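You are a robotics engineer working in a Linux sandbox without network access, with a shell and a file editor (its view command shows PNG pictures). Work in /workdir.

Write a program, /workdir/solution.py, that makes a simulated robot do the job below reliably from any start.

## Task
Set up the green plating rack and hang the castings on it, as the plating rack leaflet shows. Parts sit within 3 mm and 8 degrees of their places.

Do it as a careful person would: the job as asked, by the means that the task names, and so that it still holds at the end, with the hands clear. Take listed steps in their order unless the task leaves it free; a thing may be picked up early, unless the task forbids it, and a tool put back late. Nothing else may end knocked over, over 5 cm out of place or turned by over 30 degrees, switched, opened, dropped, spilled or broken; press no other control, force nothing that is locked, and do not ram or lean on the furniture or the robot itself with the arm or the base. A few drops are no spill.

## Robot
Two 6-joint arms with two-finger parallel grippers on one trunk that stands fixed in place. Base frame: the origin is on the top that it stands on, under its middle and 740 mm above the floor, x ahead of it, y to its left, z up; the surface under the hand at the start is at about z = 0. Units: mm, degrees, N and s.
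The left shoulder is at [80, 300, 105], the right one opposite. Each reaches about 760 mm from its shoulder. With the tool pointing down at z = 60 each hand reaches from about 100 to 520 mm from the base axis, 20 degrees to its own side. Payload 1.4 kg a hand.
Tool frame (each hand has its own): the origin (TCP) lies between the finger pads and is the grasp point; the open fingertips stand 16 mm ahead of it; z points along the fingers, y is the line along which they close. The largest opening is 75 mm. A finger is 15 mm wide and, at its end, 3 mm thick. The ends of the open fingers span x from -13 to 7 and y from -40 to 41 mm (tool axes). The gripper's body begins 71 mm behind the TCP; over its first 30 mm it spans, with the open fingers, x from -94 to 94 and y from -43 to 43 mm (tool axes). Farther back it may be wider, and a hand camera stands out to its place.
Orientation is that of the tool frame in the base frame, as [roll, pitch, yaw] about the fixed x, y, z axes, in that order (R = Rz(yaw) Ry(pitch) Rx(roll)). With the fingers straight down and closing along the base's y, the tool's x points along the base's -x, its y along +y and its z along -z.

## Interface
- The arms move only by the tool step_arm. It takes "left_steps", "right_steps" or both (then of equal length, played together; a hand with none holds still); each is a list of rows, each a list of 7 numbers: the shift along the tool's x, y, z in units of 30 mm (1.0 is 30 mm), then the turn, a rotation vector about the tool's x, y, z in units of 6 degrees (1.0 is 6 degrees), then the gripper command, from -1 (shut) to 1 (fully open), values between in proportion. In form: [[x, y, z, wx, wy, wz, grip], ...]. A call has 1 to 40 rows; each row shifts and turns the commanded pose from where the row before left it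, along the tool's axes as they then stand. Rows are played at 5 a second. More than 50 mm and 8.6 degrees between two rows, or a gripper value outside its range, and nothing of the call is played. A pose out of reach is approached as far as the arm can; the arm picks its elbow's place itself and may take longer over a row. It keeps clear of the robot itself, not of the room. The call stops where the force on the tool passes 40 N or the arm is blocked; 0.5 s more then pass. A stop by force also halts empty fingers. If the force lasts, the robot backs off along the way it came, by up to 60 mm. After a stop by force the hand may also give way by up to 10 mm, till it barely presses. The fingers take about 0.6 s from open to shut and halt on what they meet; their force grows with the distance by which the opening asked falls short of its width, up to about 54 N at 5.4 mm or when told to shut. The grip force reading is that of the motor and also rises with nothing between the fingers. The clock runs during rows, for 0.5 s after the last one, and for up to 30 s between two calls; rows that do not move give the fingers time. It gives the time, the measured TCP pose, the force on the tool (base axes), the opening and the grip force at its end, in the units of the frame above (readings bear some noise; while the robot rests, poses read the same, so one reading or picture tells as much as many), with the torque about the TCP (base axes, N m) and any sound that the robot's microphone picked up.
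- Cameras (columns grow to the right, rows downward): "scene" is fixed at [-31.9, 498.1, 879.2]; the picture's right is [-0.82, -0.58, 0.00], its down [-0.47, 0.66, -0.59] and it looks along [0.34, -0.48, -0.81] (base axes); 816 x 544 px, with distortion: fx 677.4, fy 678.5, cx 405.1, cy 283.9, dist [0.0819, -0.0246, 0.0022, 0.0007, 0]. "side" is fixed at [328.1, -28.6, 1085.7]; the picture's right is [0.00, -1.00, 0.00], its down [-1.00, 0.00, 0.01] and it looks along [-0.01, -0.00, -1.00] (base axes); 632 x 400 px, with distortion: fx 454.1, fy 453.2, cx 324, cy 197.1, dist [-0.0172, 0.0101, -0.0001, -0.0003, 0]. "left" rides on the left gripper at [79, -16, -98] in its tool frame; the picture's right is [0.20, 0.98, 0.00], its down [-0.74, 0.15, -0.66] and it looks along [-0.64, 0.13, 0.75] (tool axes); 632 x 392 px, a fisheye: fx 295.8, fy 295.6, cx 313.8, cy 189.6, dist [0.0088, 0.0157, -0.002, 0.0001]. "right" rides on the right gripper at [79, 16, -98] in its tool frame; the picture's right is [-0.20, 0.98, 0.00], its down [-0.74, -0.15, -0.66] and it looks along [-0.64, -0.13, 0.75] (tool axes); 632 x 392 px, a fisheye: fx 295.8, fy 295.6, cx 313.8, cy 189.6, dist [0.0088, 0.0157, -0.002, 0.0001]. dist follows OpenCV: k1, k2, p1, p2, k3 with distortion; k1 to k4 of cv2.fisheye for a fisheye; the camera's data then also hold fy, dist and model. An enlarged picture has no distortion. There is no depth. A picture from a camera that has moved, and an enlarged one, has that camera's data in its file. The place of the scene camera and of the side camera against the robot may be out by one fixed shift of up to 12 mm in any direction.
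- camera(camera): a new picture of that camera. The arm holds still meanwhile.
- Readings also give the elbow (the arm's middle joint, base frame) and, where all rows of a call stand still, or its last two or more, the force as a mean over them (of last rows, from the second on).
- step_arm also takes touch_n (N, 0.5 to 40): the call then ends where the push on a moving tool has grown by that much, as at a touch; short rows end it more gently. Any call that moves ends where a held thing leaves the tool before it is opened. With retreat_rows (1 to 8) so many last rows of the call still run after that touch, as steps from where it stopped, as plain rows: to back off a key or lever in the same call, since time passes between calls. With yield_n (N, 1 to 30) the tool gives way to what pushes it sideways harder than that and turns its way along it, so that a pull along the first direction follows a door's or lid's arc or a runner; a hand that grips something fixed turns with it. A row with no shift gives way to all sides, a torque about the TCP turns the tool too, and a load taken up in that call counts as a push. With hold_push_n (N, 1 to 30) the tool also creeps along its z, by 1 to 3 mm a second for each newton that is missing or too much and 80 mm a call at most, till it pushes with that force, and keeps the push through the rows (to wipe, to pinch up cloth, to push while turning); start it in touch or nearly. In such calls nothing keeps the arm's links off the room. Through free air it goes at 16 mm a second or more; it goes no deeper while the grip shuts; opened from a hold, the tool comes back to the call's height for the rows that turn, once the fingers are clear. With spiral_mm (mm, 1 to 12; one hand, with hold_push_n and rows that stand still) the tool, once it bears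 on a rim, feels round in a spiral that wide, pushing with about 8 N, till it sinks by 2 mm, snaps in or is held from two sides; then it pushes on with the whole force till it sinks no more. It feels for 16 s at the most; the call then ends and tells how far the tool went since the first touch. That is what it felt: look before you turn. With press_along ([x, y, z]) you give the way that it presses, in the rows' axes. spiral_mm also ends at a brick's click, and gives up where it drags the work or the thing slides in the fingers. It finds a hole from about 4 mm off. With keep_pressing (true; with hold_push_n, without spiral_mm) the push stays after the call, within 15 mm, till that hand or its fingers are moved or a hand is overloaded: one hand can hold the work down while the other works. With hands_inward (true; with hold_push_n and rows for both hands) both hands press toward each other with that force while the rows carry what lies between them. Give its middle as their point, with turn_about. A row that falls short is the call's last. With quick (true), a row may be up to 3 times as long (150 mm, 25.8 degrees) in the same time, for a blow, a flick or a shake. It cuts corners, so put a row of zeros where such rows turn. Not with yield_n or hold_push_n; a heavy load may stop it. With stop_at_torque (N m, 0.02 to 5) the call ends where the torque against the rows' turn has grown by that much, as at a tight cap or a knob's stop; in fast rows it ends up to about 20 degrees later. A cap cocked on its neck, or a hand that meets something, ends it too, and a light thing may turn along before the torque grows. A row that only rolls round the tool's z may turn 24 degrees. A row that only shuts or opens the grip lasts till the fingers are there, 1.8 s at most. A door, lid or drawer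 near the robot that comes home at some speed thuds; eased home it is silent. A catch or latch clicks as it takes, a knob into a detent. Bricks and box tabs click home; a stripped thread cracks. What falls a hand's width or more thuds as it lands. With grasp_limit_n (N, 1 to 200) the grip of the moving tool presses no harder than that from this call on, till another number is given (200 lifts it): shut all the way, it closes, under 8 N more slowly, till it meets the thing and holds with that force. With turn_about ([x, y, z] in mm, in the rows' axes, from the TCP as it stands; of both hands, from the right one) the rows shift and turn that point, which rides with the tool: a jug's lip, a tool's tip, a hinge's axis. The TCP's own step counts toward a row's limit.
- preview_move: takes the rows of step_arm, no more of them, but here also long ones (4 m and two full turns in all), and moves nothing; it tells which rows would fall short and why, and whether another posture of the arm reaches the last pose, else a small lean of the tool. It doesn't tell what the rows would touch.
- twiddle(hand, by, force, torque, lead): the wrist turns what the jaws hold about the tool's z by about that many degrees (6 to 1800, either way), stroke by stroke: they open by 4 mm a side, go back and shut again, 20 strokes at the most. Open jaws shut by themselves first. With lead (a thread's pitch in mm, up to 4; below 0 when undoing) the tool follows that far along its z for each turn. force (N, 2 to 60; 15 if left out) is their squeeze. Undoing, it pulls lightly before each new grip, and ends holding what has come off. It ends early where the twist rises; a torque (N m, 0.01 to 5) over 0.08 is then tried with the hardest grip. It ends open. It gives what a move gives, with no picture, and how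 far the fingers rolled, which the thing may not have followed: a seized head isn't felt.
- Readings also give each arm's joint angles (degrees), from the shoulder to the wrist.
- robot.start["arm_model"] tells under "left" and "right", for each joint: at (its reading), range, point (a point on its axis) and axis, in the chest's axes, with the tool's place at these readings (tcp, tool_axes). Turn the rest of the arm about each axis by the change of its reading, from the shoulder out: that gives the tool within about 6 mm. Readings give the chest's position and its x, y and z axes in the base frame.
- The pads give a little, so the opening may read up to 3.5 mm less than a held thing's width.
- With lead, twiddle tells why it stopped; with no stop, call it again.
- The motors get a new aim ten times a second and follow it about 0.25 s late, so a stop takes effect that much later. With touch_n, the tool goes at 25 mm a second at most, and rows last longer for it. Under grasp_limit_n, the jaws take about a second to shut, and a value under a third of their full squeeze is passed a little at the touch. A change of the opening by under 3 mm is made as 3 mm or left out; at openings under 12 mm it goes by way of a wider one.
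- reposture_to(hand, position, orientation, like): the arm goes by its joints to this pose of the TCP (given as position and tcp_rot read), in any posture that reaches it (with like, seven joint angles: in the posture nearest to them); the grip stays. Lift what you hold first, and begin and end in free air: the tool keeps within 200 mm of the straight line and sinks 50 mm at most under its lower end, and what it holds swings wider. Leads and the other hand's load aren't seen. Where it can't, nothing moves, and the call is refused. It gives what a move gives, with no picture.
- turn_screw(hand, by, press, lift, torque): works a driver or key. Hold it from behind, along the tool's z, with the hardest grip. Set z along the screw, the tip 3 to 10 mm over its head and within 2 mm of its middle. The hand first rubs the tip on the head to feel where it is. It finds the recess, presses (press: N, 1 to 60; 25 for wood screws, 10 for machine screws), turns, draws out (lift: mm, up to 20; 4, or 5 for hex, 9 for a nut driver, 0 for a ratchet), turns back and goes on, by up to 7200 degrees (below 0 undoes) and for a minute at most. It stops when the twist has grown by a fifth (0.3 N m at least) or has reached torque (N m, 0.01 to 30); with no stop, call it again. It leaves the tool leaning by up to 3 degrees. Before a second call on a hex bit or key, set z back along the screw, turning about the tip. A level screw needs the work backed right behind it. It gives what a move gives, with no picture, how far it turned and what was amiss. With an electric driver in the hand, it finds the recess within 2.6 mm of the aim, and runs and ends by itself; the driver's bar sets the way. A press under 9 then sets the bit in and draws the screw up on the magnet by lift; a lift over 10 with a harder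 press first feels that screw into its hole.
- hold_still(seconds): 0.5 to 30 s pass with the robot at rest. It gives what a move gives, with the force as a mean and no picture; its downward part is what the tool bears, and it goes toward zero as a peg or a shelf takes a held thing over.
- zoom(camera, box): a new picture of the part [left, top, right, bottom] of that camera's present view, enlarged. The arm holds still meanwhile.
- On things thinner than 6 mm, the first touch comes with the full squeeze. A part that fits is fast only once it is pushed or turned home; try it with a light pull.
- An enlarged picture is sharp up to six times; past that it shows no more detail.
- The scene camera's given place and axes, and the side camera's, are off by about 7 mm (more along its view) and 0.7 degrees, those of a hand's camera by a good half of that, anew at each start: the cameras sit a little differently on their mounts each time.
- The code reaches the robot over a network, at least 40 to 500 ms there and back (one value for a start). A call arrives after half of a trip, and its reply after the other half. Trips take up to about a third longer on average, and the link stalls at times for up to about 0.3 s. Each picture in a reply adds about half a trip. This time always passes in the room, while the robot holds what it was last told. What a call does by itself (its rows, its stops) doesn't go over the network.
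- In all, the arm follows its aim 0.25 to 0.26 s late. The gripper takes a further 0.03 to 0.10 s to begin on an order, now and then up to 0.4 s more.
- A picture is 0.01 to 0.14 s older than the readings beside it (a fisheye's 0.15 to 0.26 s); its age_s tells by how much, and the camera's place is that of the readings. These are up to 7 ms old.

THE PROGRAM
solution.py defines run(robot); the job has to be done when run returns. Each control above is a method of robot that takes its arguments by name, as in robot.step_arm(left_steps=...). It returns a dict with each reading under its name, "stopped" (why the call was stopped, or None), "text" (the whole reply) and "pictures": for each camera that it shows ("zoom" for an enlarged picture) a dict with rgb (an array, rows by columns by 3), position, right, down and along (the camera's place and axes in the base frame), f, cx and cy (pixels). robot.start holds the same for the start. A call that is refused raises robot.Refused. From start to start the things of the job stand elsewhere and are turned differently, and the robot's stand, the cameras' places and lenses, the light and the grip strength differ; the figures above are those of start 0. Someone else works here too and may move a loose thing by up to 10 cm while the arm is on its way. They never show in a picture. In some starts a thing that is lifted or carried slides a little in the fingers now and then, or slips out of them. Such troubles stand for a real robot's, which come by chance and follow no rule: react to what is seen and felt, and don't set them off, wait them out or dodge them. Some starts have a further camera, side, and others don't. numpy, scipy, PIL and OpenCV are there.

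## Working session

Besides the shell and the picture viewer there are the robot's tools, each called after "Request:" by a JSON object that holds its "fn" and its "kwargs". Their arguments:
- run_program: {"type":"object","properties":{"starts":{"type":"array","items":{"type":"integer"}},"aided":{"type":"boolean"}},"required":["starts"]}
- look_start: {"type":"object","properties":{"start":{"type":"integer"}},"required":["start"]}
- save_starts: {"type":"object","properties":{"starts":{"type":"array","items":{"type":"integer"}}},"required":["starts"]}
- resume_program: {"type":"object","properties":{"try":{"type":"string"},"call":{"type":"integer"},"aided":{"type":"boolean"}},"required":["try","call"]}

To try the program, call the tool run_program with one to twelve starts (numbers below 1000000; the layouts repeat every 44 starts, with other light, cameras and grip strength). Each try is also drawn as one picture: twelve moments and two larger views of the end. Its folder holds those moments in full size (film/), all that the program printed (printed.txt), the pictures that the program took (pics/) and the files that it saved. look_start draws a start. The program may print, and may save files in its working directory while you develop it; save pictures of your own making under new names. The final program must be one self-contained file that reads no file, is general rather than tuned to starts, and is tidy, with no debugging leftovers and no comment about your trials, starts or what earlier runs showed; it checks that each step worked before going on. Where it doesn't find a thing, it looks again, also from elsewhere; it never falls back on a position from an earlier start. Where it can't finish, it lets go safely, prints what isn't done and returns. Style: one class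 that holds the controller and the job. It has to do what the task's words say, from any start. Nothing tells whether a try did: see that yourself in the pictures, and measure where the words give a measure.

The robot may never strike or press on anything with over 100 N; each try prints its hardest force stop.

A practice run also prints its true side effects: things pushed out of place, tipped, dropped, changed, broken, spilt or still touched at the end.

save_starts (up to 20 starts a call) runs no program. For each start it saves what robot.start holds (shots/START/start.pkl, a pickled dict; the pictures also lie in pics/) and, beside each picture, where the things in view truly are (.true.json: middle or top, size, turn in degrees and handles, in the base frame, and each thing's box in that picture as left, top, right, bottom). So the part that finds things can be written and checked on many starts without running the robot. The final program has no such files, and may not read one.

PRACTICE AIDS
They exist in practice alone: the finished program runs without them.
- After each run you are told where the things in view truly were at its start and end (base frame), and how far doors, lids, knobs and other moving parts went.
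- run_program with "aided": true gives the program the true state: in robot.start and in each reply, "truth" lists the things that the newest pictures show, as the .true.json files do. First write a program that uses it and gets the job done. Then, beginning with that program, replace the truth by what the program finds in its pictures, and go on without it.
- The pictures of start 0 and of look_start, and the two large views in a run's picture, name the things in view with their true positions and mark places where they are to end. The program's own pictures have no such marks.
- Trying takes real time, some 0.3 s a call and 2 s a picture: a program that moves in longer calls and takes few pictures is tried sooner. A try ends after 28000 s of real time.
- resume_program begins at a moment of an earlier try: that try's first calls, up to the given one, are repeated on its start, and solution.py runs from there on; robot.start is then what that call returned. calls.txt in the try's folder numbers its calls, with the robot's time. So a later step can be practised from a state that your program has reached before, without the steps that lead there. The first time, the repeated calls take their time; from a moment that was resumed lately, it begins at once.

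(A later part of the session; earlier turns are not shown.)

View /workdir/m.png

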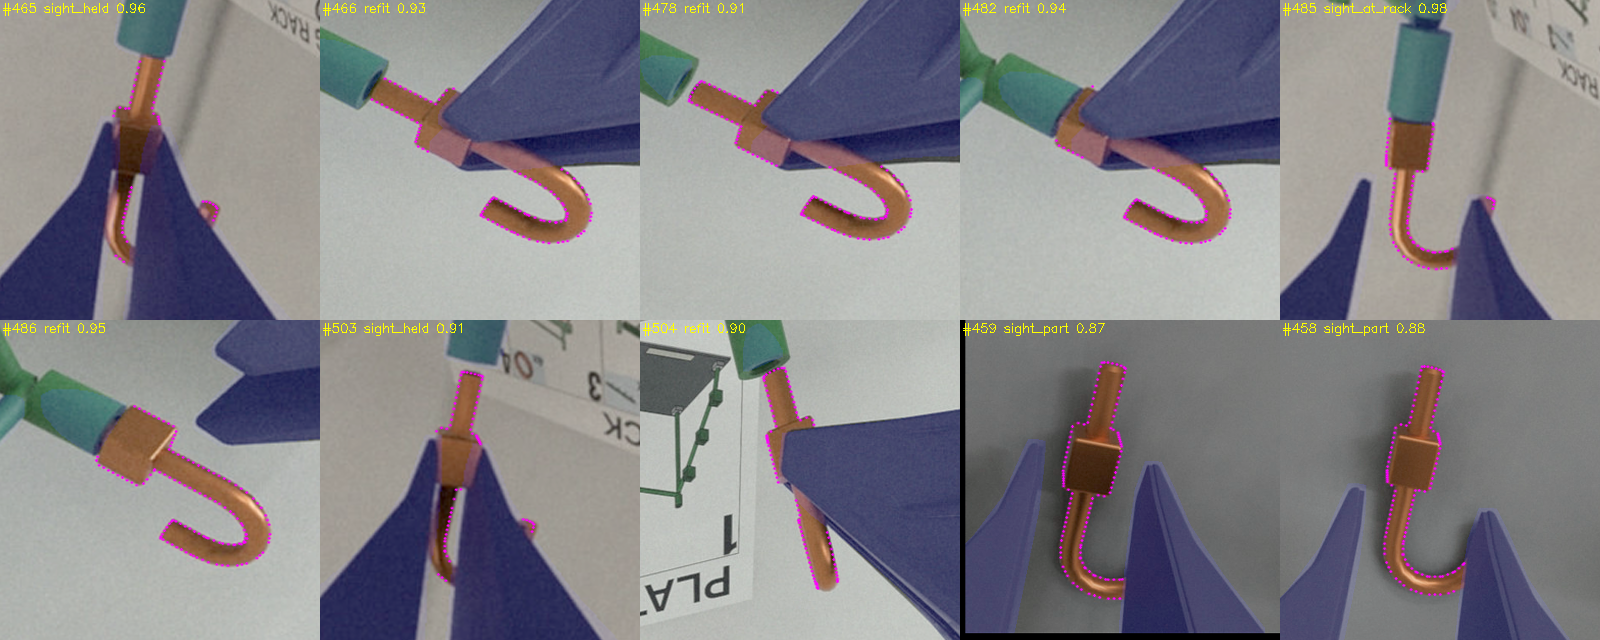

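```bash
cd /workdir && ./w.sh 23.2 368 400 125 | grep -v "fit#.* rack \|travel" | head -50; ./w.sh 23.2 215 222 100 | grep -v "fit#.* rack \|travel\|identify\|tray" | head; ./lg.sh 23.2 | grep -E "seen|before|grip [1-9]" | sed -n 13,22p | cut -c1-100
```

```text
[368] fit#297 gauged_view green v156side .91 n774 [3.24 .02 .13 -.12 .09 -.15]
[369] fit#298 gauged_view green v157scene .99 n770 [3.55 .43 .79 .04 -.02 .02]
[369] fit#299 review bar v156side 1.00 n175 [.07 0 -.01 .08 .77 .02]
[369] fit#300 review bar v157scene 1.00 n183 [-.02 0 -.08 -.02 -.58 .01]
[369] fit#301 review bar v156side .98 n167 [-.29 0 .04 -.03 -1.46 -.11]
[369] fit#302 review bar v157scene 1.00 n182 [.05 0 .27 -.02 -.88 .01]
[369] fit#303 review bar v156side 1.00 n179 [.08 0 -.01 .12 1.23 .02]
[369] fit#304 review bar v157scene 1.00 n174 [0 0 .05 -.05 -1.31 .01]
[369] fit#305 review ring v156side .89 n106 [-.06 .04 0 -.01 -.08 -.06]
[369] fit#306 review ring v157scene .99 n92 [.07 -.01 -.03 .05 .44 -.01]
[369] fit#307 review ring v156side .92 n77 [.07 -.04 0 -.04 -.15 .39]
[369] fit#308 review ring v157scene .98 n89 [-.05 .02 -.02 .09 -.43 -.19]
[369] fit#309 review ring v156side .84 n96 [.18 -.05 0 .01 -.12 .25]
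[369] fit#310 review ring v157scene .98 n92 [-.11 .03 -.04 -.03 -.2 -.38]
[369] fit#311 review ring v156side .84 n90 [-.16 .04 -.02 0 -.1 .01]
[369] fit#312 review ring v157scene .98 n90 [.11 -.02 -.03 -.04 .03 -.12]
[369] fit#313 review medium hoop v156side .89 n70 [.7 .57 -.17 -.07 .31 1.58]
[369] fit#314 review medium hoop v157scene .97 n95 [-.03 .02 -.03 -.11 -1.14 -.54]
[369] fit#315 review medium hoop v156side .91 n65 [1.55 .67 .01 -.02 -.21 1.33]
[369] fit#316 review medium hoop v157scene .93 n98 [.11 .07 -.01 -.1 -.92 -1.24]
[369] fit#317 review medium hoop v156side .91 n67 [1.07 .66 .01 -.06 -.27 1.5]
[369] fit#318 review medium hoop v157scene .92 n99 [-.05 .1 -.03 -.03 -.66 -.64]
[369] fit#319 review medium hoop v156side .92 n66 [.06 0 0 -.04 -.4 .63]
[369] fit#320 review medium hoop v157scene .95 n95 [-.03 .09 -.01 .02 -.87 -.22]
[369] REVIEW medium hoop [.7 .6 -.] 1 yaw 1 TRUE [.4 1 -.6 1 21.]
[369] REVIEW medium hoop [1.7 .7 .] 1 yaw 0 TRUE [1.4 1 .4 0 8.]
[369] REVIEW medium hoop [1 .8 -.] 1 yaw 1 TRUE [1.4 1 -.6 1 6.]
[369] REVIEW medium hoop [1.4 .8 .2] 1 yaw 1 TRUE [1.4 1 .4 0 15.]
[369] plan large hoop
[369] -> left [282 -145 24.] grasp [-7 0 8 0 135 .] via False 7.7
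[369] pick left large hoop 
[372] fit#321 part large hoop .55 n151 [281.9 -147.2 25.4 -3.2]
[372] is [277.0, -141.0, 23.0, -92.0, 0]
[374] fit#322 part large hoop .54 n134 [281.2 -147.6 27.9 -3.2]
[374] is [277.0, -141.0, 23.0, -92.0, 0]
[376] settle 1 [-.1 -.4 1.7 0 0 -.1] -> [-.4 -.9 .1 -.1 -.6 -.3] F [1.4, .0, -1.1]
[377] grip 0 34.6 
[378] seat_part left large hoop
[381] fit#324 held large hoop .63 n168 [-3.97 -.08 .32 -.01 -.01 -.02]
[382] settle 0 [-.8 .7 -.9 0 .2 -.] -> [-.8 .7 -.9 0 .2 -.] F [-2.4, 1.4, -1.2]
[385] fit#327 held large hoop .71 n171 [-.3 .04 .16 0 -.01 -.02]
[385] fit#328 refit large hoop .74 n47 [-.98 -.04 .68 0 0 .07]
[385] seen True [-6.9 1.3 8.] TRUE [-6.6 2 7.5 -1 27.]
[387] settle 2 [-4.9 1.3 -3 .4 1 -.4] -> [-4.6 1.6 -3.9 .5 1 -.3] F [-.8, .4, 1.0]
[387] BLOCKED [-4.6 1.6 -3.9 .5 1 -.3] TRUE [-6.6 2 6.5 0 27.] F [-.8, .4, 1.0]
[388] !! seat_part the large hoop does not go into its seat
[388] PRINT the large hoop does not go into its seat
[388] recover
[388] set_down left
[391] settle 0 [.5 0 .8 0 0 .] -> [.5 0 .8 0 0 .] F [-.1, -.7, 1.1]
[216] fit#157 part ring .44 n143 [248.8 -55.3 16.7 106.6]
[216] fit#158 part ring .69 n141 [247.4 -52.3 17.9 103.]
[216] is [244.0, -49.0, 12.0, -162.0, 0]
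[218] fit#159 part ring .44 n156 [246.2 -51.5 17 103.]
[218] fit#160 part ring .45 n155 [246 -51.1 17 102.6]
[218] is [244.0, -49.0, 12.0, -162.0, 0]
[218] !! pick the ring is not where it was
[218] PRINT the ring is not where it was
[218] recover
[219] survey
[158] seen True [-3.1 .5 9.3] TRUE [-1.6 1 9.1 1 8.]
[161] seen True [-2.3 .2 1.8] TRUE [1.4 1 1.1 1 8.]
[163] before [.3 .1 .1 .7 -.2 -.6] TRUE [4.4 1 .1 0 9.]
[164] grip 37.4 37.4 TRUE [3.4 1 .1 0 10.]
[182] seen True [-1.5 .5 8.1] TRUE [-1.6 1 8.1 1 2.]
[185] seen True [0 .4 .1] TRUE [.4 1 .1 0 2.]
[185] before [.3 .4 -.9 -.1 0 .1] TRUE [.4 1 .1 0 2.]
[186] grip 37.4 37.4 TRUE [.4 1 .1 0 2.]
[203] seen True [-3.8 -.7 9.] TRUE [-2.6 0 9.1 1 1.]
[206] seen True [1 .5 .2] TRUE [1.4 1 .1 0 1.]
```

```bash
cd /workdir && ./lg.sh 23.2 | grep -E "fit#.* (held|refit|part) ring" | head -9 | cut -c1-90; python3 v.py r23.2 s320 321 322 324 328 157 158 159 $(./lg.sh 23.2 | grep -E "^\[161\].*fit#.* (held|refit) ring" | sed -E 's/.*fit#([0-9]+).*/\1/')
```

```text
[144] fit#106 part ring .72 n143 [180.9 -230.6 23.5 148.7]
[146] fit#107 part ring .81 n155 [180.2 -230.2 23.4 148.7]
[154] fit#109 held ring .84 n127 [-2.92 -.21 .71 0 0 .]
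[158] fit#112 held ring .78 n130 [.39 .04 .1 0 0 .]
[158] fit#113 refit ring .43 n28 [-1.01 -.03 -.39 0 0 .]
[161] fit#116 held ring .79 n97 [2.2 .22 .69 0 -.01 .01]
[161] fit#117 refit ring .00 n26 [0 0 0 0 0 .]
[167] fit#121 refit ring .75 n95 [-3.28 -.31 -.95 0 -.02 .03]
[170] fit#122 part ring .66 n125 [360.6 -314.5 11.9 .2]
```

View /workdir/m.png

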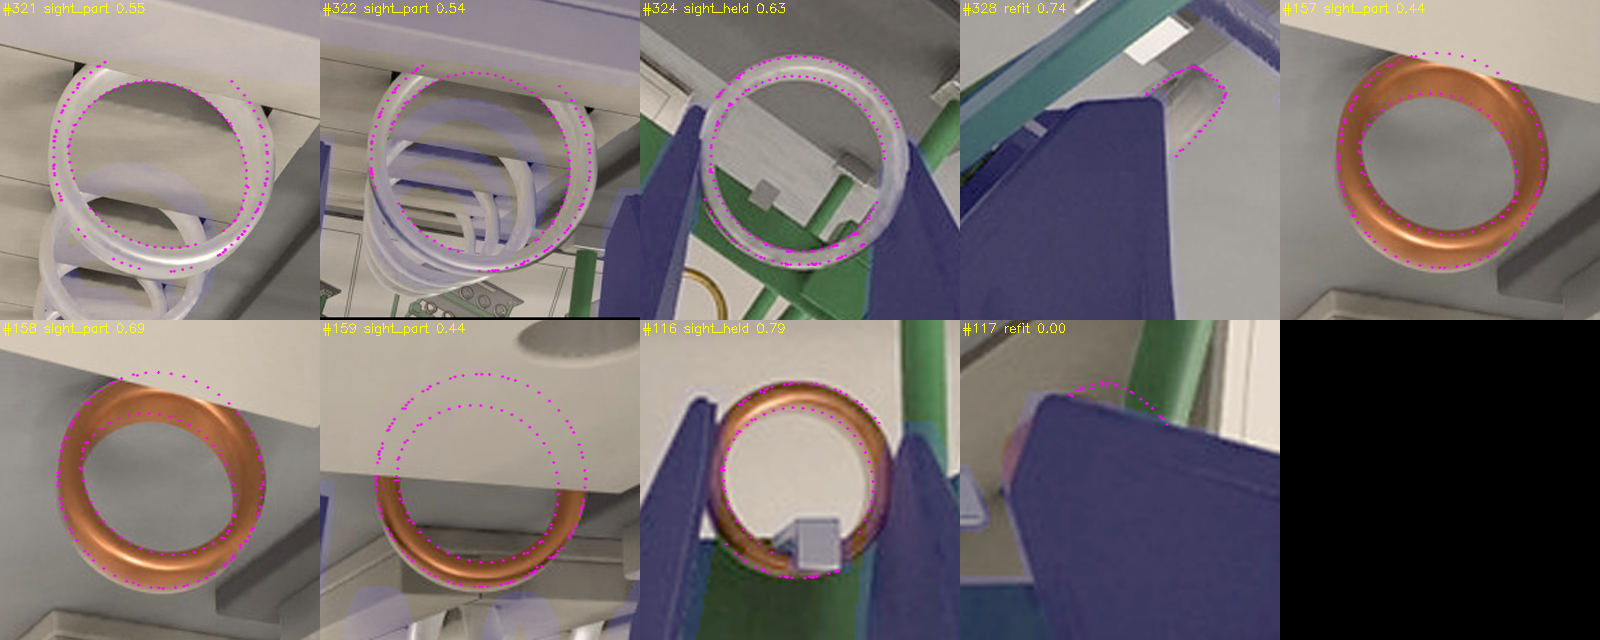

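```bash
cd /workdir && cat > e1.py <<'EOF'
from ed import *
rep("""            rows = sensitivity(view, pose, points, normals)
            information""","""            rows = sensitivity(view, pose, points, normals)
            rows -= weights @ rows / (weights.sum() + BLEED ** -2)
            information""")
rep("""GOOD_SCORE = {""","""BLEED = 1.  # pixels by which blur and glare may make a whole outline fatter or thinner
GOOD_SCORE = {""")
EOF
python3 e1.py; cat > a2.py <<'EOF'
from v import *
import re,dv
def cases(r):
    D=load(r);j=job(D);out=[];n=None;lines=open(rundir(r)+'/log.txt').read().split('\n')
    for l in lines:
        if m:=re.search(r'fit#(\d+) sight_held (ring|medium hoop|large hoop)',l): n=int(m[1]);last=n
        if m:=re.search(r'fit#(\d+) refit .* sc (\S+)',l):
            if float(m[2])>GOOD_SCORE[SHAPES.get(D['fits'][int(m[1])]['kind'],SHAPES['bar']).colour]: last=int(m[1])
        if (m:=re.search(r'seen True \[(.*)\] TRUE \[(.*)\]',l)) and n:
            e=np.array(m[2].split(),float)[:3]-np.array(m[1].split(),float);T=frame(*j.rack.pose[:3,:3]@e)@D['fits'][last]['pose'];out.append((n,T));n=None
    return D,j,out
if __name__=='__main__':
  for r in sys.argv[1:]:
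    D,j,C=cases(r)
    print(r,'final',' '.join('%4.1f'%((D['fits'][n+1]['pose']-T)[0,3]) for n,T in C))
    for B in (1e-3,1.):
        dv.BLEED=B;o=[]
        for n,T in C:
            f,v,h,sh=fitview(D,n);q=fit(v,sh,T,spread([5,5,5,.15,.15,.15]),h);o.append((q.pose-T)[0,3])
        print(r,'%5.3f'%B,' '.join('%4.1f'%x for x in o),'| %.2f %.2f'%(np.mean(o),np.std(o)))
    o=[];last=-9
    for n,f in enumerate(D['fits']):
        if f['who']=='sight_part' and f['v']>last+1:
            last=f['v'];f,v,h,sh=fitview(D,n);g=f['guess'][0];ray=unit((g-v.pose)[:3,3]);e=(f['pose']-g)[:3,3]
            q=best_fit(v,sh,[g],[4,4,4,.3,.3,.3],h);e2=(q.pose-g)[:3,3]
            o.append(f"{f['kind'][0]}{v.name[0]} lat{norm(e-ray*(e@ray)):.0f} d{e@ray:.0f}/{e2@ray:.0f} {f['score']:.2f}/{q.score:.2f}")
    print(' | '.join(o))
EOF
python3 a2.py 23.0 23.2
```

```text
23.0 final -0.3  0.1 -0.5 -0.2 -0.1 -0.4 -0.6  0.1 -0.7 -0.4 -0.1 -0.2  0.5 -0.0  3.7  0.7  6.9  2.6 -0.8 -0.8 -0.3 -0.4  0.5  1.1
23.0 0.001  3.0 -3.9  0.3 -5.2 -0.6 -4.3 -0.2 -5.8  2.9 -1.0  0.1 -1.6  1.6 -0.7 -1.1 -0.7  1.1  1.9 -0.3 -0.6 -0.9  0.4  2.9  0.5 | -0.50 2.32
23.0 1.000  1.2 -3.6 -0.4 -5.0 -0.0 -4.3  0.5 -5.8 -0.2 -1.4 -1.7 -1.7 -0.4 -1.1 -0.3 -1.0  1.1  1.9 -0.1 -0.4 -1.3  0.6  2.8  0.5 | -0.85 2.06
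cl lat2 d-3/-2 0.77/0.78 | cl lat4 d-4/-4 0.76/0.75 | cl lat3 d-1/-2 0.68/0.69 | rr lat5 d-2/-0 0.80/0.75 | rr lat2 d-0/1 0.82/0.80 | rr lat3 d-4/-3 0.79/0.80 | rl lat1 d-3/-0 0.64/0.36 | rl lat1 d-1/0 0.79/0.76 | mr lat0 d-2/0 0.78/0.67 | mr lat2 d-1/1 0.79/0.79 | mr lat2 d-1/1 0.86/0.84 | mr lat3 d-1/1 0.85/0.80 | ll lat1 d-1/1 0.50/0.33 | lr lat4 d3/3 0.36/0.36 | lr lat5 d2/2 0.53/0.50 | lr lat3 d2/2 0.50/0.50 | hl lat3 d-2/-2 0.88/0.89 | hl lat3 d-2/-2 0.86/0.84 | hl lat2 d1/1 0.86/0.87
23.2 final -0.5 -3.7  0.1 -0.4 -1.2 -0.4 -0.9 -0.5  0.2  0.6  0.4 -0.6  0.2 -0.5 -1.4 -0.8 -0.3  1.0  0.7 -0.9  1.0 -1.1  1.3  0.8 -1.2
23.2 0.001 -1.8 -4.1  0.1 -5.4  0.4 -2.4  0.7 -0.8  1.3  0.8  2.1 -0.7  1.2 -0.7  1.8 -1.5 -0.2  2.5  0.1 -0.5 -1.4 -1.0 -0.3  0.8 -0.4 | -0.38 1.77
23.2 1.000 -1.8 -4.3  0.0 -5.2  0.1 -2.6  0.8 -0.7  0.8  0.8  1.2 -1.1  0.4 -0.9  0.6 -1.9  1.0  2.3  0.4 -0.2 -0.7 -0.4  0.5  1.1 -0.4 | -0.41 1.68
cl lat3 d-2/-2 0.80/0.82 | cl lat5 d-2/-3 0.74/0.74 | cl lat6 d-1/0 0.70/0.74 | rl lat9 d-9/-7 0.72/0.65 | rr lat4 d-8/-7 0.66/0.64 | rr lat3 d-6/-4 0.73/0.63 | rl lat6 d-2/-2 0.44/0.51 | rl lat6 d-4/-2 0.66/0.57 | mr lat3 d-5/-3 0.77/0.67 | mr lat4 d-5/-3 0.77/0.72 | mr lat5 d-4/-3 0.77/0.67 | mr lat5 d-4/-2 0.78/0.76 | ll lat2 d-1/-5 0.55/0.14 | ll lat1 d1/1 0.43/0.44 | lr lat6 d-4/0 0.57/0.43 | lr lat6 d-2/-0 0.64/0.65 | lr lat4 d-1/4 0.58/0.49 | lr lat1 d-0/-1 0.59/0.63 | hl lat6 d-6/-7 0.97/0.96 | hl lat6 d1/1 0.84/0.84 | hr lat7 d-2/-2 0.87/0.87
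```

```bash
cd /workdir && cat > e1.py <<'EOF'
from ed import *
span("    def review(self):","    def turn_hook",'''    def remeasure(self, thing, views):
        """The pose of a part on the rack that suits all these views best.  A casting may be anywhere on its prong."""
        shape, masks = SHAPES[thing.kind], [self.masked_for(view, thing) for view in views]
        guesses, results = [thing.on_rack], []
        if thing.kind in RADIUS:
            guesses = [thing.seat.pose @ frame(x, .6, rz=yaw) for x in np.linspace(-6, 6, 9) for yaw in (0, -14, 14)]
        for guess in guesses:
            known = Bag(pose=self.rack.pose @ guess, cov=spread([1, .6, .3, *SEAT_PLAY[thing.kind]]))
            hits = count = 0
            for view, hidden in zip(views, masks):
                found = fit(view, shape, known.pose, known.cov, hidden, (5, 4, 3, 3), known.pose)
                known = found if found.count > 25 and found.score > GOOD_SCORE[shape.colour] else known
                hits, count = hits + found.score * found.count, count + found.count
            results.append(Bag(pose=known.pose, score=hits / (count + 10), count=count))
        return max(results, key=lambda found: found.score)

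    def review(self):
        """Measures all that is on the rack with the fixed cameras, which see best how far along its prong a casting is."""
        self.park(self.arms[0], 75)
        self.park(self.arms[1])
        views = [view for name in self.fixed if (view := self.gauged_view(name))]
        for thing in [seat.thing for seat in self.seats if seat.thing]:
            found = self.remeasure(thing, views)
            if found.score > .45:
                thing.on_rack = inv(self.rack.pose) @ found.pose
            elif found.count > 40:
                print(f'a {thing.kind} has left its seat')
                self.forget(thing)
        self.carry_along()

''')
rep("    if 'start' not in k: rec","    if 'start' not in k and sys._getframe(1).f_code.co_name!='remeasure': rec")
rep("    def review(s):","""    def remeasure(s,t,views):
        r=super().remeasure(t,views);t.sc=r.score
        for v in views: D.fits.append(dict(v=v.id,kind=t.kind,who='review',pose=r.pose,guess=t.pose,cov=None,cam=v.pose.copy(),score=r.score,count=r.count,hidden=cv2.imencode('.png',s.masked_for(v,t))[1]))
        return r
    def review(s):""")
rep("'yaw %.0f'%((heading(t.thing.on_rack)+90)%180-90),truly(t))","'yaw %.0f s%.2f'%((heading(t.thing.on_rack)+90)%180-90,t.thing.sc),truly(t))")
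EOF
python3 e1.py; cat > a1.py <<'EOF'
from v import *
for r in ('23.0','23.2'):
    D=load(r);j=job(D);F=[n for n,f in enumerate(D['fits']) if f['who']=='review' and f['kind']=='large hoop'][-2:]
    V=[fitview(D,n)[1] for n in F][::-1];R=next(t for t in D['truth'] if 'frame' in t['name']);print([v.name for v in V])
    for s in j.seats:
        S=frame(*R['centre'][:2],rz=R['yaw']+90)@s.pose;c=[np.r_[apply(inv(S),t['centre']),(t['yaw']-R['yaw']+90)%180-90] for t in D['truth'] if t['name'].endswith(s.kind)]
        o=[];t0=time.time()
        for vs in (V,V[:1],V[1:]):
            f=j.remeasure(s.thing,vs);e=twist(inv(j.rack.pose@s.pose)@f.pose);o.append(f'{e[0]:5.1f} y{e[5]:3.0f} s{f.score:.2f}')
        if s.kind in RADIUS:
            g=Bag(**vars(s.thing));g.seat=Bag(pose=frame(y=-26*np.sign(s.pose[1,3])*(3 if abs(s.pose[1,3])>50 else 1),x=-22)@s.pose);g.pose=j.rack.pose@g.seat.pose;o.append('ghost '+' '.join('%.2f'%j.remeasure(g,vs).score for vs in (V,V[:1],V[1:])))
        if s.kind in('large hoop','hook') or s.pose[1,3]<-50: print(s.kind[0],' | '.join(o),c and min(c,key=lambda e:norm(e[:3]))[[0,3]].round(1),'%.1f'%(time.time()-t0))
EOF
python3 a1.py
```

```text
['scene', 'side']
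r   0.7 y  1 s0.89 |   0.6 y -0 s0.86 |   0.7 y  1 s0.85 | ghost 0.00 0.00 0.00 [0.1 0. ] 1.4
m  -1.1 y -1 s0.89 |  -1.3 y -1 s0.84 |  -1.1 y -1 s0.90 | ghost 0.00 0.00 0.00 [-0.9 -1. ] 1.4
l  -1.4 y -1 s0.87 |  -1.2 y -2 s0.92 |  -2.0 y -1 s0.79 | ghost 0.37 0.51 0.33 [-0.4 -3. ] 1.5
l   1.0 y  0 s0.83 |   0.7 y -0 s0.88 |   0.4 y -1 s0.69 | ghost 0.37 0.51 0.33 [1.4 0. ] 1.5
l   2.7 y  1 s0.80 |   2.5 y  1 s0.91 |   1.4 y -1 s0.73 | ghost 0.37 0.51 0.33 [2.2 0. ] 1.5
l  -1.8 y  4 s0.91 |  -1.5 y  4 s0.91 |  -2.2 y  4 s0.77 | ghost 0.37 0.51 0.33 [-2.  4.] 1.5
h   1.0 y  0 s0.79 |   1.0 y  0 s0.78 |   1.1 y  0 s0.72 [] 0.0
h   1.3 y -1 s0.81 |   1.1 y -1 s0.71 |   1.7 y -2 s0.89 [] 0.0
['scene', 'side']
r  -0.0 y  0 s0.87 |  -0.1 y -0 s0.89 |  -0.0 y -1 s0.78 | ghost 0.00 0.00 0.00 [0.4 0. ] 1.4
m   1.1 y -0 s0.89 |   1.2 y  0 s0.84 |   0.7 y  0 s0.83 | ghost 0.00 0.00 0.00 [1.4 0. ] 1.3
l  -0.9 y -0 s0.90 |  -0.8 y -0 s0.90 |  -1.4 y  0 s0.82 | ghost 0.32 0.50 0.30 [-0.6  0. ] 1.4
l  -1.4 y  0 s0.88 |  -1.3 y -0 s0.83 |  -2.0 y  0 s0.86 | ghost 0.32 0.50 0.30 [-1.6  1. ] 1.4
l  -1.3 y -0 s0.82 |  -1.3 y  0 s0.77 |  -2.0 y -0 s0.81 | ghost 0.32 0.50 0.30 [-1.6  0. ] 1.4
l   0.2 y -0 s0.91 |   0.2 y -0 s0.89 |  -0.5 y -0 s0.85 | ghost 0.32 0.50 0.30 [0.4 1. ] 1.4
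h   1.3 y -0 s0.84 |   0.7 y -1 s0.81 |   1.4 y  0 s0.81 [] 0.0
h   1.0 y -1 s0.84 |   0.8 y -1 s0.70 |   1.1 y -1 s0.88 [] 0.0
```

```bash
cd /workdir && ./w.sh 23.0 583 623 100 | grep -E "seen|settle|refit|MISS|BLOCK" | sed 's/ F .*//'; echo;  ./w.sh 23.2 535 600 100 | grep -E "seen|settle|refit|MISS|BLOCK|seat_part"| sed 's/ F .*//'
```

```text
[585] fit#510 refit hook .92 n89 [-.1 1.2 -.69 -2.05 .09 -.21]
[585] seen True [.7 2.2 21.3] 
[590] settle 5 [.9 1.7 -1.7 -1 -.5 .1] -> [-.4 0 -.6 .5 -.5 -1.4]
[594] settle 3 [2.6 .9 5.2 -.3 -.6 .3] -> [2.7 -1.6 5 -.8 -.9 -.1]
[594] BLOCKED [2.3 -1.2 5 -.8 -.9 -.1]
[600] fit#516 refit hook .87 n95 [-.02 1.25 -.3 -1.89 -.17 -.01]
[600] seen True [0 .8 20.9] 
[602] settle 2 [.1 .5 -2.1 -.6 -.3 .1] -> [-.3 .4 -.8 -.4 .4 .2]
[605] settle 2 [.5 -.3 4.2 -.3 0 .3] -> [.9 -.2 3.2 -.7 -.4 .2]
[606] BLOCKED [.3 -.6 14.7 -1.3 -1.3 .2]
[612] fit#522 refit hook .88 n93 [-.12 1.74 -.52 -1 .13 -.13]
[612] seen True [-1.2 1.4 22.4] 
[615] settle 3 [-1.2 1.2 -.6 -.6 0 .1] -> [1.3 .7 -.5 0 0 1.2]
[616] settle 0 [-.3 .3 .8 .1 -.2 .1] -> [-.3 .3 .8 .1 -.2 .1]
[619] fit#526 refit hook .92 n65 [.01 -.54 -.16 -1.45 .32 .02]
[619] seen True [.1 .3 1.6] 
[623] fit#530 refit hook .95 n110 [-.02 1.34 -.59 .37 .06 -2.08]
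[623] MISS hook [1 .5 1.2] [1.6 32.2] yaw 32 

[536] seat_part left hook
[543] fit#439 refit hook .94 n105 [.02 1.84 .4 -1.1 -.19 .29]
[543] seen True [.5 3.2 24.5] 
[548] settle 5 [.6 3 1.5 -.5 -.3 .8] -> [.3 .4 .3 -.1 .2 .9]
[549] settle 0 [.6 .5 -2.5 .1 .3 .2] -> [.6 .5 -2.5 .1 .3 .2]
[552] fit#443 refit hook .88 n83 [.12 -.04 .81 -.29 -.27 -.73]
[552] seen True [-.2 -.1 1.3] 
[556] fit#447 refit hook .89 n135 [.03 1.12 .65 -.24 .03 -4.43]
[556] MISS hook [1.2 .3 1.2] [1.8 9.6] yaw 9 
[561] settle 0 [-.5 -.5 -.7 .3 -.3 -.2] -> [-.5 -.5 -.7 .3 -.3 -.2]
[564] settle 0 [.5 -.9 1.3 -.4 -.1 -.] -> [.5 -.9 1.3 -.4 -.1 -.]
[568] fit#453 refit hook .90 n117 [-.54 -.05 1.26 -.13 1.88 -1.16]
[568] MISS hook [1 -.2 1.4] [1.7 2.4] yaw 0 
[574] settle 0 [.1 -1 0 0 0 -.2] -> [.1 -1 0 0 0 -.2]
[577] seat_part right hook
[583] fit#462 refit hook 1.00 n61 [.15 1.52 -.5 -.87 -.19 -.78]
[583] seen True [-1.2 2.4 19.8] 
[586] settle 3 [-.8 2.3 -3.2 -.2 -1.1 -.3] -> [-.3 1.4 -2.2 -.2 0 -.1]
[587] settle 0 [-.3 .4 -1.4 -.6 .2 .3] -> [-.3 .4 -1.4 -.6 .2 .3]
[590] fit#466 refit hook .76 n51 [.18 .94 -.53 -1.26 .13 -.86]
[590] seen True [-.6 .3 1.4] 
[594] fit#470 refit hook .87 n127 [.05 .91 -.24 .22 .66 -3.72]
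[594] MISS hook [0 1.1 1.1] [1.6 57.6] yaw 58 
[599] settle 0 [.4 -.5 -.4 .1 .3 -.] -> [.4 -.5 -.4 .1 .3 -.]
```

```bash
cd /workdir && cat > a1.py <<'EOF'
from v import *
So=union([rod([0,0,-21.7],[0,0,0],6.76,1,ends=True)],'green');St=union([rod([0,0,-23.8],[0,0,-6.9],2.9,1,ends=True)],'copper');St.hulls=SHAPES['hook'].hulls
ims=[]
for r in ('23.0','23.2'):
    D=load(r);j=job(D)
    for n,f in enumerate(D['fits']):
        if f['who']=='refit' and f['kind']=='hook' and D['fits'][n-1]['who']=='sight_held':
            k=max(i for i in range(n) if D['fits'][i]['who']=='sight_rack');g=D['fits'][k];R=D['fits'][n-1]['cam']@inv(g['cam'])@g['pose']
            P=inv(R)@f['pose'];S=R@frame(64,108*np.sign(P[1,3]),215);A=[];B=[];A2=[];B2=[];tip=apply(f['pose'],[0,0,-22])
            for m in (n-1,n):
                ff,v,h,sh=fitview(D,m);hid=v.hidden|grown(paint(v,sh.hulls,f['pose']),3)
                q=fit(v,So,S,spread([1.5,1.5,1.5,.05,.05,.05]),hid,(5,4,3,3));c=v.pose[:3,3];ray=unit(q.pose[:3,3]-c);M=np.eye(3)-np.outer(ray,ray);A.append(M);B.append(M@c)
                w=fit(v,St,f['pose'],spread([1.5,1.5,1.5,.05,.05,.05]),h,(5,4,3,3));ray=unit(apply(w.pose,[0,0,-22])-c);M=np.eye(3)-np.outer(ray,ray);A2.append(M);B2.append(M@c)
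                if n in(504,516) and r=='23.0' or n==462: ims.append(over(v,[(So,S),(sh,f['pose'])],260,hidden=0*h))
            x=apply(inv(S),np.linalg.solve(sum(A),sum(B)));t=apply(inv(S),np.linalg.solve(sum(A2),sum(B2)))
            if P[2,3]>235: print(r,n,'socket',x.round(1),'tip',apply(inv(S),tip).round(1),'stem only',t.round(1),'px/mm %.1f'%(v.f/norm(tip-c)))
show(ims,6)
EOF
python3 a1.py
```

```text
23.0 466 socket [ 0.   0.  -0.1] tip [2.1 1.6 2.6] stem only [2.2 1.6 2.6] px/mm 2.5
23.0 472 socket [-0.  0.  0.] tip [-0.1  1.4  3.7] stem only [0.  1.5 3.7] px/mm 2.5
23.0 478 socket [-0.  0. -0.] tip [ 0.4 -0.3  6.3] stem only [ 0.4 -0.3  6.8] px/mm 2.5
23.0 504 socket [ 0.   0.  -0.1] tip [-0.5  2.1  4.6] stem only [-0.5  2.1  4.7] px/mm 2.7
23.0 510 socket [-0.   0.   0.1] tip [0.9 1.8 6.2] stem only [0.9 1.7 6.3] px/mm 2.7
23.0 516 socket [-0.  0.  0.] tip [0.1 0.5 5.8] stem only [0.1 0.4 5.8] px/mm 2.8
23.0 522 socket [-0. -0.  0.] tip [-1.2  1.2  7.3] stem only [-1.2  1.1  7.4] px/mm 2.7
23.2 439 socket [ 0.2  0.3 -0.4] tip [0.6 3.  9.4] stem only [0.5 2.9 9.3] px/mm 2.6
23.2 462 socket [-0.2  0.1 -0. ] tip [-0.8  2.3  4.7] stem only [-1.   2.4  4.8] px/mm 2.6
```

```bash
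cd /workdir && cat > e1.py <<'EOF'
from ed import *
rep("""            if found.score > .45:
""","""            if found.score > (.55 if SHAPES[thing.kind].colour == 'silver' else .3):
""")
span("    def plant_hook","    def seat_part",'''    def plant_hook(self, arm, place):
        """Lowers the hook's stem into the socket, aiming anew whenever it lands on the rim."""
        tip = frame(z=-24)
        dips = (self.bring(arm, frame(z=20.5) @ place, [.5, .5, 2, 1, 1, 3], tip, look=True)
                and self.bring(arm, frame(z=9) @ place, [1, 1, 3, 1, 1, 3], tip, pace=3., free=False) for _ in range(4))
        return (self.bring(arm, frame(z=26) @ place, [1, 1, 3, 1, 1, 3], tip, look=True) and any(dips)
                and self.bring(arm, frame(z=-1) @ place, pace=3., look=True, free=False)
                and (abs(self.held_miss(arm, place)) < [3, 3, 6, 7, 7, 15]).all())

''')
rep("""            if abs(miss).max() < 1 or misses[-1] > .9 * misses[-3]:""","""            if abs(miss).max() < 1 or misses[-1] > .9 * misses[-4 if free else -3]:""")
rep("np.array(tolerance, float), [np.inf] * 2","np.array(tolerance, float), [np.inf] * 3")
rep("    def sight_at_rack(self, arm, thing):","    def sight_at_rack(self, arm, thing, free=False):")
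rep("""        view = self.sight_rack(arm)
        if arm.held:
            found = self.sight_held(arm, view)""","""        view = self.sight_rack(arm)
        expected = thing.pose
        if arm.held:
            found = self.sight_held(arm, view)""")
rep("""        if side_view:
            side_view.pose""","""        if thing.kind in RADIUS and not free:  # it may have tipped on its prong, so its size tells little
            ray = unit((found.pose - view.pose)[:3, 3])
            found.pose = frame(*ray * (ray @ (expected - found.pose)[:3, 3])) @ found.pose
        if side_view:
            side_view.pose""")
rep("            self.sight_at_rack(arm, arm.held)\n","            self.sight_at_rack(arm, arm.held, free)\n")
rep("""    def sight_at_rack(s,arm,t):
        r=super().sight_at_rack(arm,t)""","""    def sight_at_rack(s,arm,t,*a):
        r=super().sight_at_rack(arm,t,*a)""")
span("        ends = [apply(target @ frame(*share * tip)","        self.in_doubt |= hold","""        ends = [apply(target @ frame(*share * tip) @ hold, lowest) for share in np.linspace(1, 0, 6)]
        swing = [frame(*ends[-1] - end) @ target for end in ends if ends[-1][2] - end[2] > 10] + [frame(z=10) @ target]
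        self.make_way(arm, target)
        self.travel(arm, self.solve(arm, frame(z=25 / len(swing)) @ swing[0]))
        arm.way_out = [frame(z=35) @ target]
        self.glide(arm, swing, free=False)
        self.settle(arm, swing[-1], frame(*(swing[-1] @ hold)[:3, 3]), [5, 5, 8, 1.5, 1.5, 5], False)
        if self.touch_down(arm, target) > 12:
            self.open_table[map_cells(apply(target @ hold, SHAPES[thing.kind].balls[:, :3]))] = False
            raise Setback(f'something is in the way of the {thing.kind}')
""")
rep("    def set_down(self, arm, places):",'''    def touch_down(self, arm, target):
        """Lowers the tool through `target` until it stays behind its command; gives how high above it that is."""
        for height in (2, -3, -8, -13):
            self.glide(arm, [frame(z=height) @ target], 3., free=False)
            reached = self.tool_pose(arm)[2, 3] - target[2, 3]
            if reached > height + 3:
                break
        return reached

    def set_down(self, arm, places):''')
rep("    def let_go(s,arm):","""    def touch_down(s,arm,t):
        r=super().touch_down(arm,t);L('  TOUCH %.1f'%r,twist(inv(t)@s.tool_pose(arm)).round(1),'F',D.last[arm.name+'_force']);return r
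    def let_go(s,arm):""")
EOF
python3 e1.py; sed -i 's/REVIEW|PRINT/TOUCH|REVIEW|PRINT/' sm.sh; echo 'NOSIDE=False;MAXBAD=14;ATTEMPTS=8
def main(j):
    j.run()' > t.py; python3 chk.py; ./mk.sh
```

```text
undefined set() unused set()
{'setback'} unused {'_'}
2039 solution.py
```

Request:
{"fn": "run_program", "kwargs": {"starts": [3,4,5,7], "aided": true}}

```text
start 3: the program ran to its end; ended at 1746 s after 738 calls; force stops 0; side effects: rack large hoop is still touched; picture: runs/024_start3/film.png
truly, at the start (base frame, mm): plating rack frame middle [330.0, 107.0, 108.0], turned -91.0 degrees; pronged bar middle [233.0, 267.0, 9.0], turned 1.0 degrees; pronged bar middle [328.0, 318.0, 9.0], turned 0.0 degrees; pronged bar middle [363.0, 376.0, 9.0], turned 7.0 degrees; cast ring middle [347.0, -239.0, 12.0], turned -121.0 degrees; cast ring middle [418.0, -107.0, 12.0], turned -85.0 degrees; cast ring middle [106.0, -70.0, 12.0], turned -178.0 degrees; cast ring middle [108.0, 48.0, 12.0], turned -13.0 degrees; cast medium hoop middle [246.0, -121.0, 20.0], turned -93.0 degrees; cast medium hoop middle [286.0, -123.0, 20.0], turned -93.0 degrees; cast medium hoop middle [326.0, -125.0, 20.0], turned -93.0 degrees; cast medium hoop middle [366.0, -127.0, 20.0], turned -93.0 degrees; cast large hoop middle [249.0, -65.0, 23.0], turned -93.0 degrees; cast large hoop middle [289.0, -67.0, 23.0], turned -93.0 degrees; cast large hoop middle [329.0, -69.0, 23.0], turned -93.0 degrees; cast large hoop middle [369.0, -71.0, 23.0], turned -93.0 degrees
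truly, at the end (base frame, mm): plating rack frame middle [331.0, 107.0, 108.0], turned -91.0 degrees; pronged bar middle [349.0, 107.0, 171.0], turned -91.0 degrees; pronged bar middle [304.0, 108.0, 121.0], turned -91.0 degrees; pronged bar middle [259.0, 109.0, 71.0], turned -91.0 degrees; cast ring middle [346.0, 81.0, 155.0], turned -89.0 degrees; cast ring middle [418.0, -107.0, 12.0], turned -85.0 degrees; cast ring middle [348.0, 133.0, 155.0], turned -90.0 degrees; cast ring middle [348.0, 186.0, 155.0], turned 90.0 degrees; cast medium hoop middle [303.0, 186.0, 101.0], turned -89.0 degrees; cast medium hoop middle [303.0, 134.0, 101.0], turned -91.0 degrees; cast medium hoop middle [302.0, 82.0, 101.0], turned -91.0 degrees; cast medium hoop middle [300.0, 30.0, 101.0], turned -93.0 degrees; cast large hoop middle [258.0, 187.0, 49.0], turned -93.0 degrees; cast large hoop middle [258.0, 135.0, 50.0], turned 89.0 degrees; cast large hoop middle [258.0, 83.0, 49.0], turned 90.0 degrees; cast large hoop middle [257.0, 30.0, 48.0], turned 89.0 degrees
                                              ^^^^^^^^^^^^^^^^^^^^^^^^
KeyError: 'enough'

b0.9/1 b0.9/0 b1.1/2 r0.8/1 r1.0/0 r0.8/1 r- m0.8/2 m0.7/1 m0.5/0 m1.1/1 l0.0/0 l1.7/10 l1.0/1 l0.7/2 h- h-

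start 4: the program ran to its end; ended at 566 s after 267 calls; force stops 0; side effects: rack ring is still touched; picture: runs/024_start4/film.png
truly, at the start (base frame, mm): plating rack frame middle [329.0, 105.0, 108.0], turned -91.0 degrees; pronged bar middle [286.0, 298.0, 9.0], turned -6.0 degrees; pronged bar middle [280.0, 427.0, 9.0], turned -4.0 degrees; pronged bar middle [277.0, 367.0, 9.0], turned 1.0 degrees; cast ring middle [430.0, -181.0, 12.0], turned 131.0 degrees; cast ring middle [206.0, -34.0, 12.0], turned -60.0 degrees; cast ring middle [230.0, -253.0, 12.0], turned 158.0 degrees; cast ring middle [425.0, -46.0, 12.0], turned 8.0 degrees; cast medium hoop middle [255.0, -191.0, 20.0], turned -83.0 degrees; cast medium hoop middle [295.0, -186.0, 20.0], turned -83.0 degrees; cast medium hoop middle [335.0, -180.0, 20.0], turned -83.0 degrees; cast medium hoop middle [374.0, -175.0, 20.0], turned -83.0 degrees; cast large hoop middle [248.0, -135.0, 23.0], turned -83.0 degrees; cast large hoop middle [288.0, -130.0, 23.0], turned -83.0 degrees; cast large hoop middle [327.0, -125.0, 23.0], turned -83.0 degrees; cast large hoop middle [367.0, -120.0, 23.0], turned -83.0 degrees
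truly, at the end (base frame, mm): plating rack frame middle [329.0, 105.0, 108.0], turned -91.0 degrees; pronged bar middle [348.0, 106.0, 171.0], turned -91.0 degrees; pronged bar middle [303.0, 106.0, 121.0], turned -91.0 degrees; pronged bar middle [258.0, 107.0, 71.0], turned -91.0 degrees; cast ring middle [347.0, 131.0, 155.0], turned 89.0 degrees; cast ring middle [349.0, 183.0, 155.0], turned -89.0 degrees; cast ring middle [216.0, -314.0, 56.0], turned -178.0 degrees; cast ring middle [345.0, 80.0, 155.0], turned -90.0 degrees; cast medium hoop middle [256.0, -191.0, 20.0], turned -82.0 degrees; cast medium hoop middle [296.0, -186.0, 20.0], turned -82.0 degrees; cast medium hoop middle [335.0, -180.0, 20.0], turned -82.0 degrees; cast medium hoop middle [375.0, -175.0, 20.0], turned -82.0 degrees; cast large hoop middle [248.0, -136.0, 23.0], turned -82.0 degrees; cast large hoop middle [288.0, -130.0, 23.0], turned -82.0 degrees; cast large hoop middle [328.0, -125.0, 23.0], turned -82.0 degrees; cast large hoop middle [367.0, -120.0, 23.0], turned -82.0 degrees
                                              ^^^^^^^^^^^^^^^^^^^^^^^^
KeyError: 'enough'

b0.9/1 b0.8/1 b1.0/1 r0.0/0 r0.0/0 r0.0/0 r- m- m- m- m- l- l- l- l- h- h-

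start 5: the program ran to its end; ended at 1470 s after 790 calls; force stops 0; side effects: rack bar is still touched; picture: runs/024_start5/film.png
truly, at the start (base frame, mm): plating rack frame middle [367.0, 85.0, 108.0], turned -92.0 degrees; pronged bar middle [393.0, 256.0, 9.0], turned -175.0 degrees; pronged bar middle [263.0, 324.0, 9.0], turned 2.0 degrees; pronged bar middle [450.0, 404.0, 9.0], turned 174.0 degrees; cast ring middle [239.0, -228.0, 12.0], turned -157.0 degrees; cast ring middle [461.0, -271.0, 12.0], turned 84.0 degrees; cast ring middle [429.0, -308.0, 12.0], turned -90.0 degrees; cast ring middle [291.0, -256.0, 12.0], turned -158.0 degrees; cast medium hoop middle [301.0, -145.0, 20.0], turned -91.0 degrees; cast medium hoop middle [341.0, -146.0, 20.0], turned -91.0 degrees; cast medium hoop middle [381.0, -147.0, 20.0], turned -91.0 degrees; cast medium hoop middle [421.0, -148.0, 20.0], turned -91.0 degrees; cast large hoop middle [302.0, -89.0, 23.0], turned -91.0 degrees; cast large hoop middle [342.0, -90.0, 23.0], turned -91.0 degrees; cast large hoop middle [382.0, -91.0, 23.0], turned -91.0 degrees; cast large hoop middle [422.0, -92.0, 23.0], turned -91.0 degrees
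truly, at the end (base frame, mm): plating rack frame middle [367.0, 85.0, 108.0], turned -92.0 degrees; pronged bar middle [393.0, 256.0, 9.0], turned -175.0 degrees; pronged bar middle [340.0, 85.0, 121.0], turned -92.0 degrees; pronged bar middle [257.0, 319.0, 55.0], turned -122.0 degrees; cast ring middle [239.0, -228.0, 12.0], turned -157.0 degrees; cast ring middle [461.0, -271.0, 12.0], turned 84.0 degrees; cast ring middle [429.0, -308.0, 12.0], turned -90.0 degrees; cast ring middle [291.0, -256.0, 12.0], turned -158.0 degrees; cast medium hoop middle [301.0, -145.0, 20.0], turned -91.0 degrees; cast medium hoop middle [341.0, -146.0, 20.0], turned -91.0 degrees; cast medium hoop middle [381.0, -147.0, 20.0], turned -91.0 degrees; cast medium hoop middle [421.0, -148.0, 20.0], turned -91.0 degrees; cast large hoop middle [302.0, -89.0, 23.0], turned -91.0 degrees; cast large hoop middle [342.0, -90.0, 23.0], turned -91.0 degrees; cast large hoop middle [382.0, -91.0, 23.0], turned -91.0 degrees; cast large hoop middle [422.0, -92.0, 23.0], turned -91.0 degrees
                                              ^^^^^^^^^^^^^^^^^^^^^^^^
KeyError: 'enough'

b- b1.9/1 b- r- r- r- r- m- m- m- m- l- l- l- l- h- h-

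start 7: the program ran to its end; ended at 1278 s after 510 calls; force stops 0; side effects: none; picture: runs/024_start7/film.png
truly, at the start (base frame, mm): plating rack frame middle [388.0, 83.0, 108.0], turned -93.0 degrees; pronged bar middle [363.0, 256.0, 9.0], turned 177.0 degrees; pronged bar middle [397.0, 323.0, 9.0], turned -1.0 degrees; pronged bar middle [363.0, 392.0, 9.0], turned -2.0 degrees; cast ring middle [134.0, -219.0, 12.0], turned -46.0 degrees; cast ring middle [286.0, -270.0, 12.0], turned 13.0 degrees; cast ring middle [145.0, -38.0, 12.0], turned 160.0 degrees; cast ring middle [470.0, -165.0, 12.0], turned -96.0 degrees; cast medium hoop middle [303.0, -151.0, 20.0], turned -88.0 degrees; cast medium hoop middle [343.0, -149.0, 20.0], turned -88.0 degrees; cast medium hoop middle [383.0, -148.0, 20.0], turned -88.0 degrees; cast medium hoop middle [423.0, -146.0, 20.0], turned -88.0 degrees; cast large hoop middle [301.0, -95.0, 23.0], turned -88.0 degrees; cast large hoop middle [341.0, -93.0, 23.0], turned -88.0 degrees; cast large hoop middle [381.0, -92.0, 23.0], turned -88.0 degrees; cast large hoop middle [421.0, -90.0, 23.0], turned -88.0 degrees
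truly, at the end (base frame, mm): plating rack frame middle [417.0, 72.0, 108.0], turned -94.0 degrees; pronged bar middle [363.0, 256.0, 9.0], turned 177.0 degrees; pronged bar middle [346.0, 77.0, 71.0], turned -94.0 degrees; pronged bar middle [390.0, 75.0, 121.0], turned -94.0 degrees; cast ring middle [134.0, -219.0, 12.0], turned -46.0 degrees; cast ring middle [286.0, -270.0, 12.0], turned 13.0 degrees; cast ring middle [145.0, -38.0, 12.0], turned 160.0 degrees; cast ring middle [470.0, -165.0, 12.0], turned -96.0 degrees; cast medium hoop middle [395.0, 153.0, 101.0], turned -93.0 degrees; cast medium hoop middle [392.0, 101.0, 101.0], turned -94.0 degrees; cast medium hoop middle [387.0, 49.0, 101.0], turned -94.0 degrees; cast medium hoop middle [383.0, -3.0, 101.0], turned -97.0 degrees; cast large hoop middle [346.0, 103.0, 48.0], turned -95.0 degrees; cast large hoop middle [348.0, 155.0, 48.0], turned -94.0 degrees; cast large hoop middle [342.0, 51.0, 48.0], turned -95.0 degrees; cast large hoop middle [420.0, -90.0, 23.0], turned -87.0 degrees
b0.7/1 b0.5/1 b- r- r- r- r- m0.6/1 m1.3/1 m0.4/2 m0.5/1 l1.7/3 l0.7/2 l0.6/2 l- h1.4/3 h1.5/2
```

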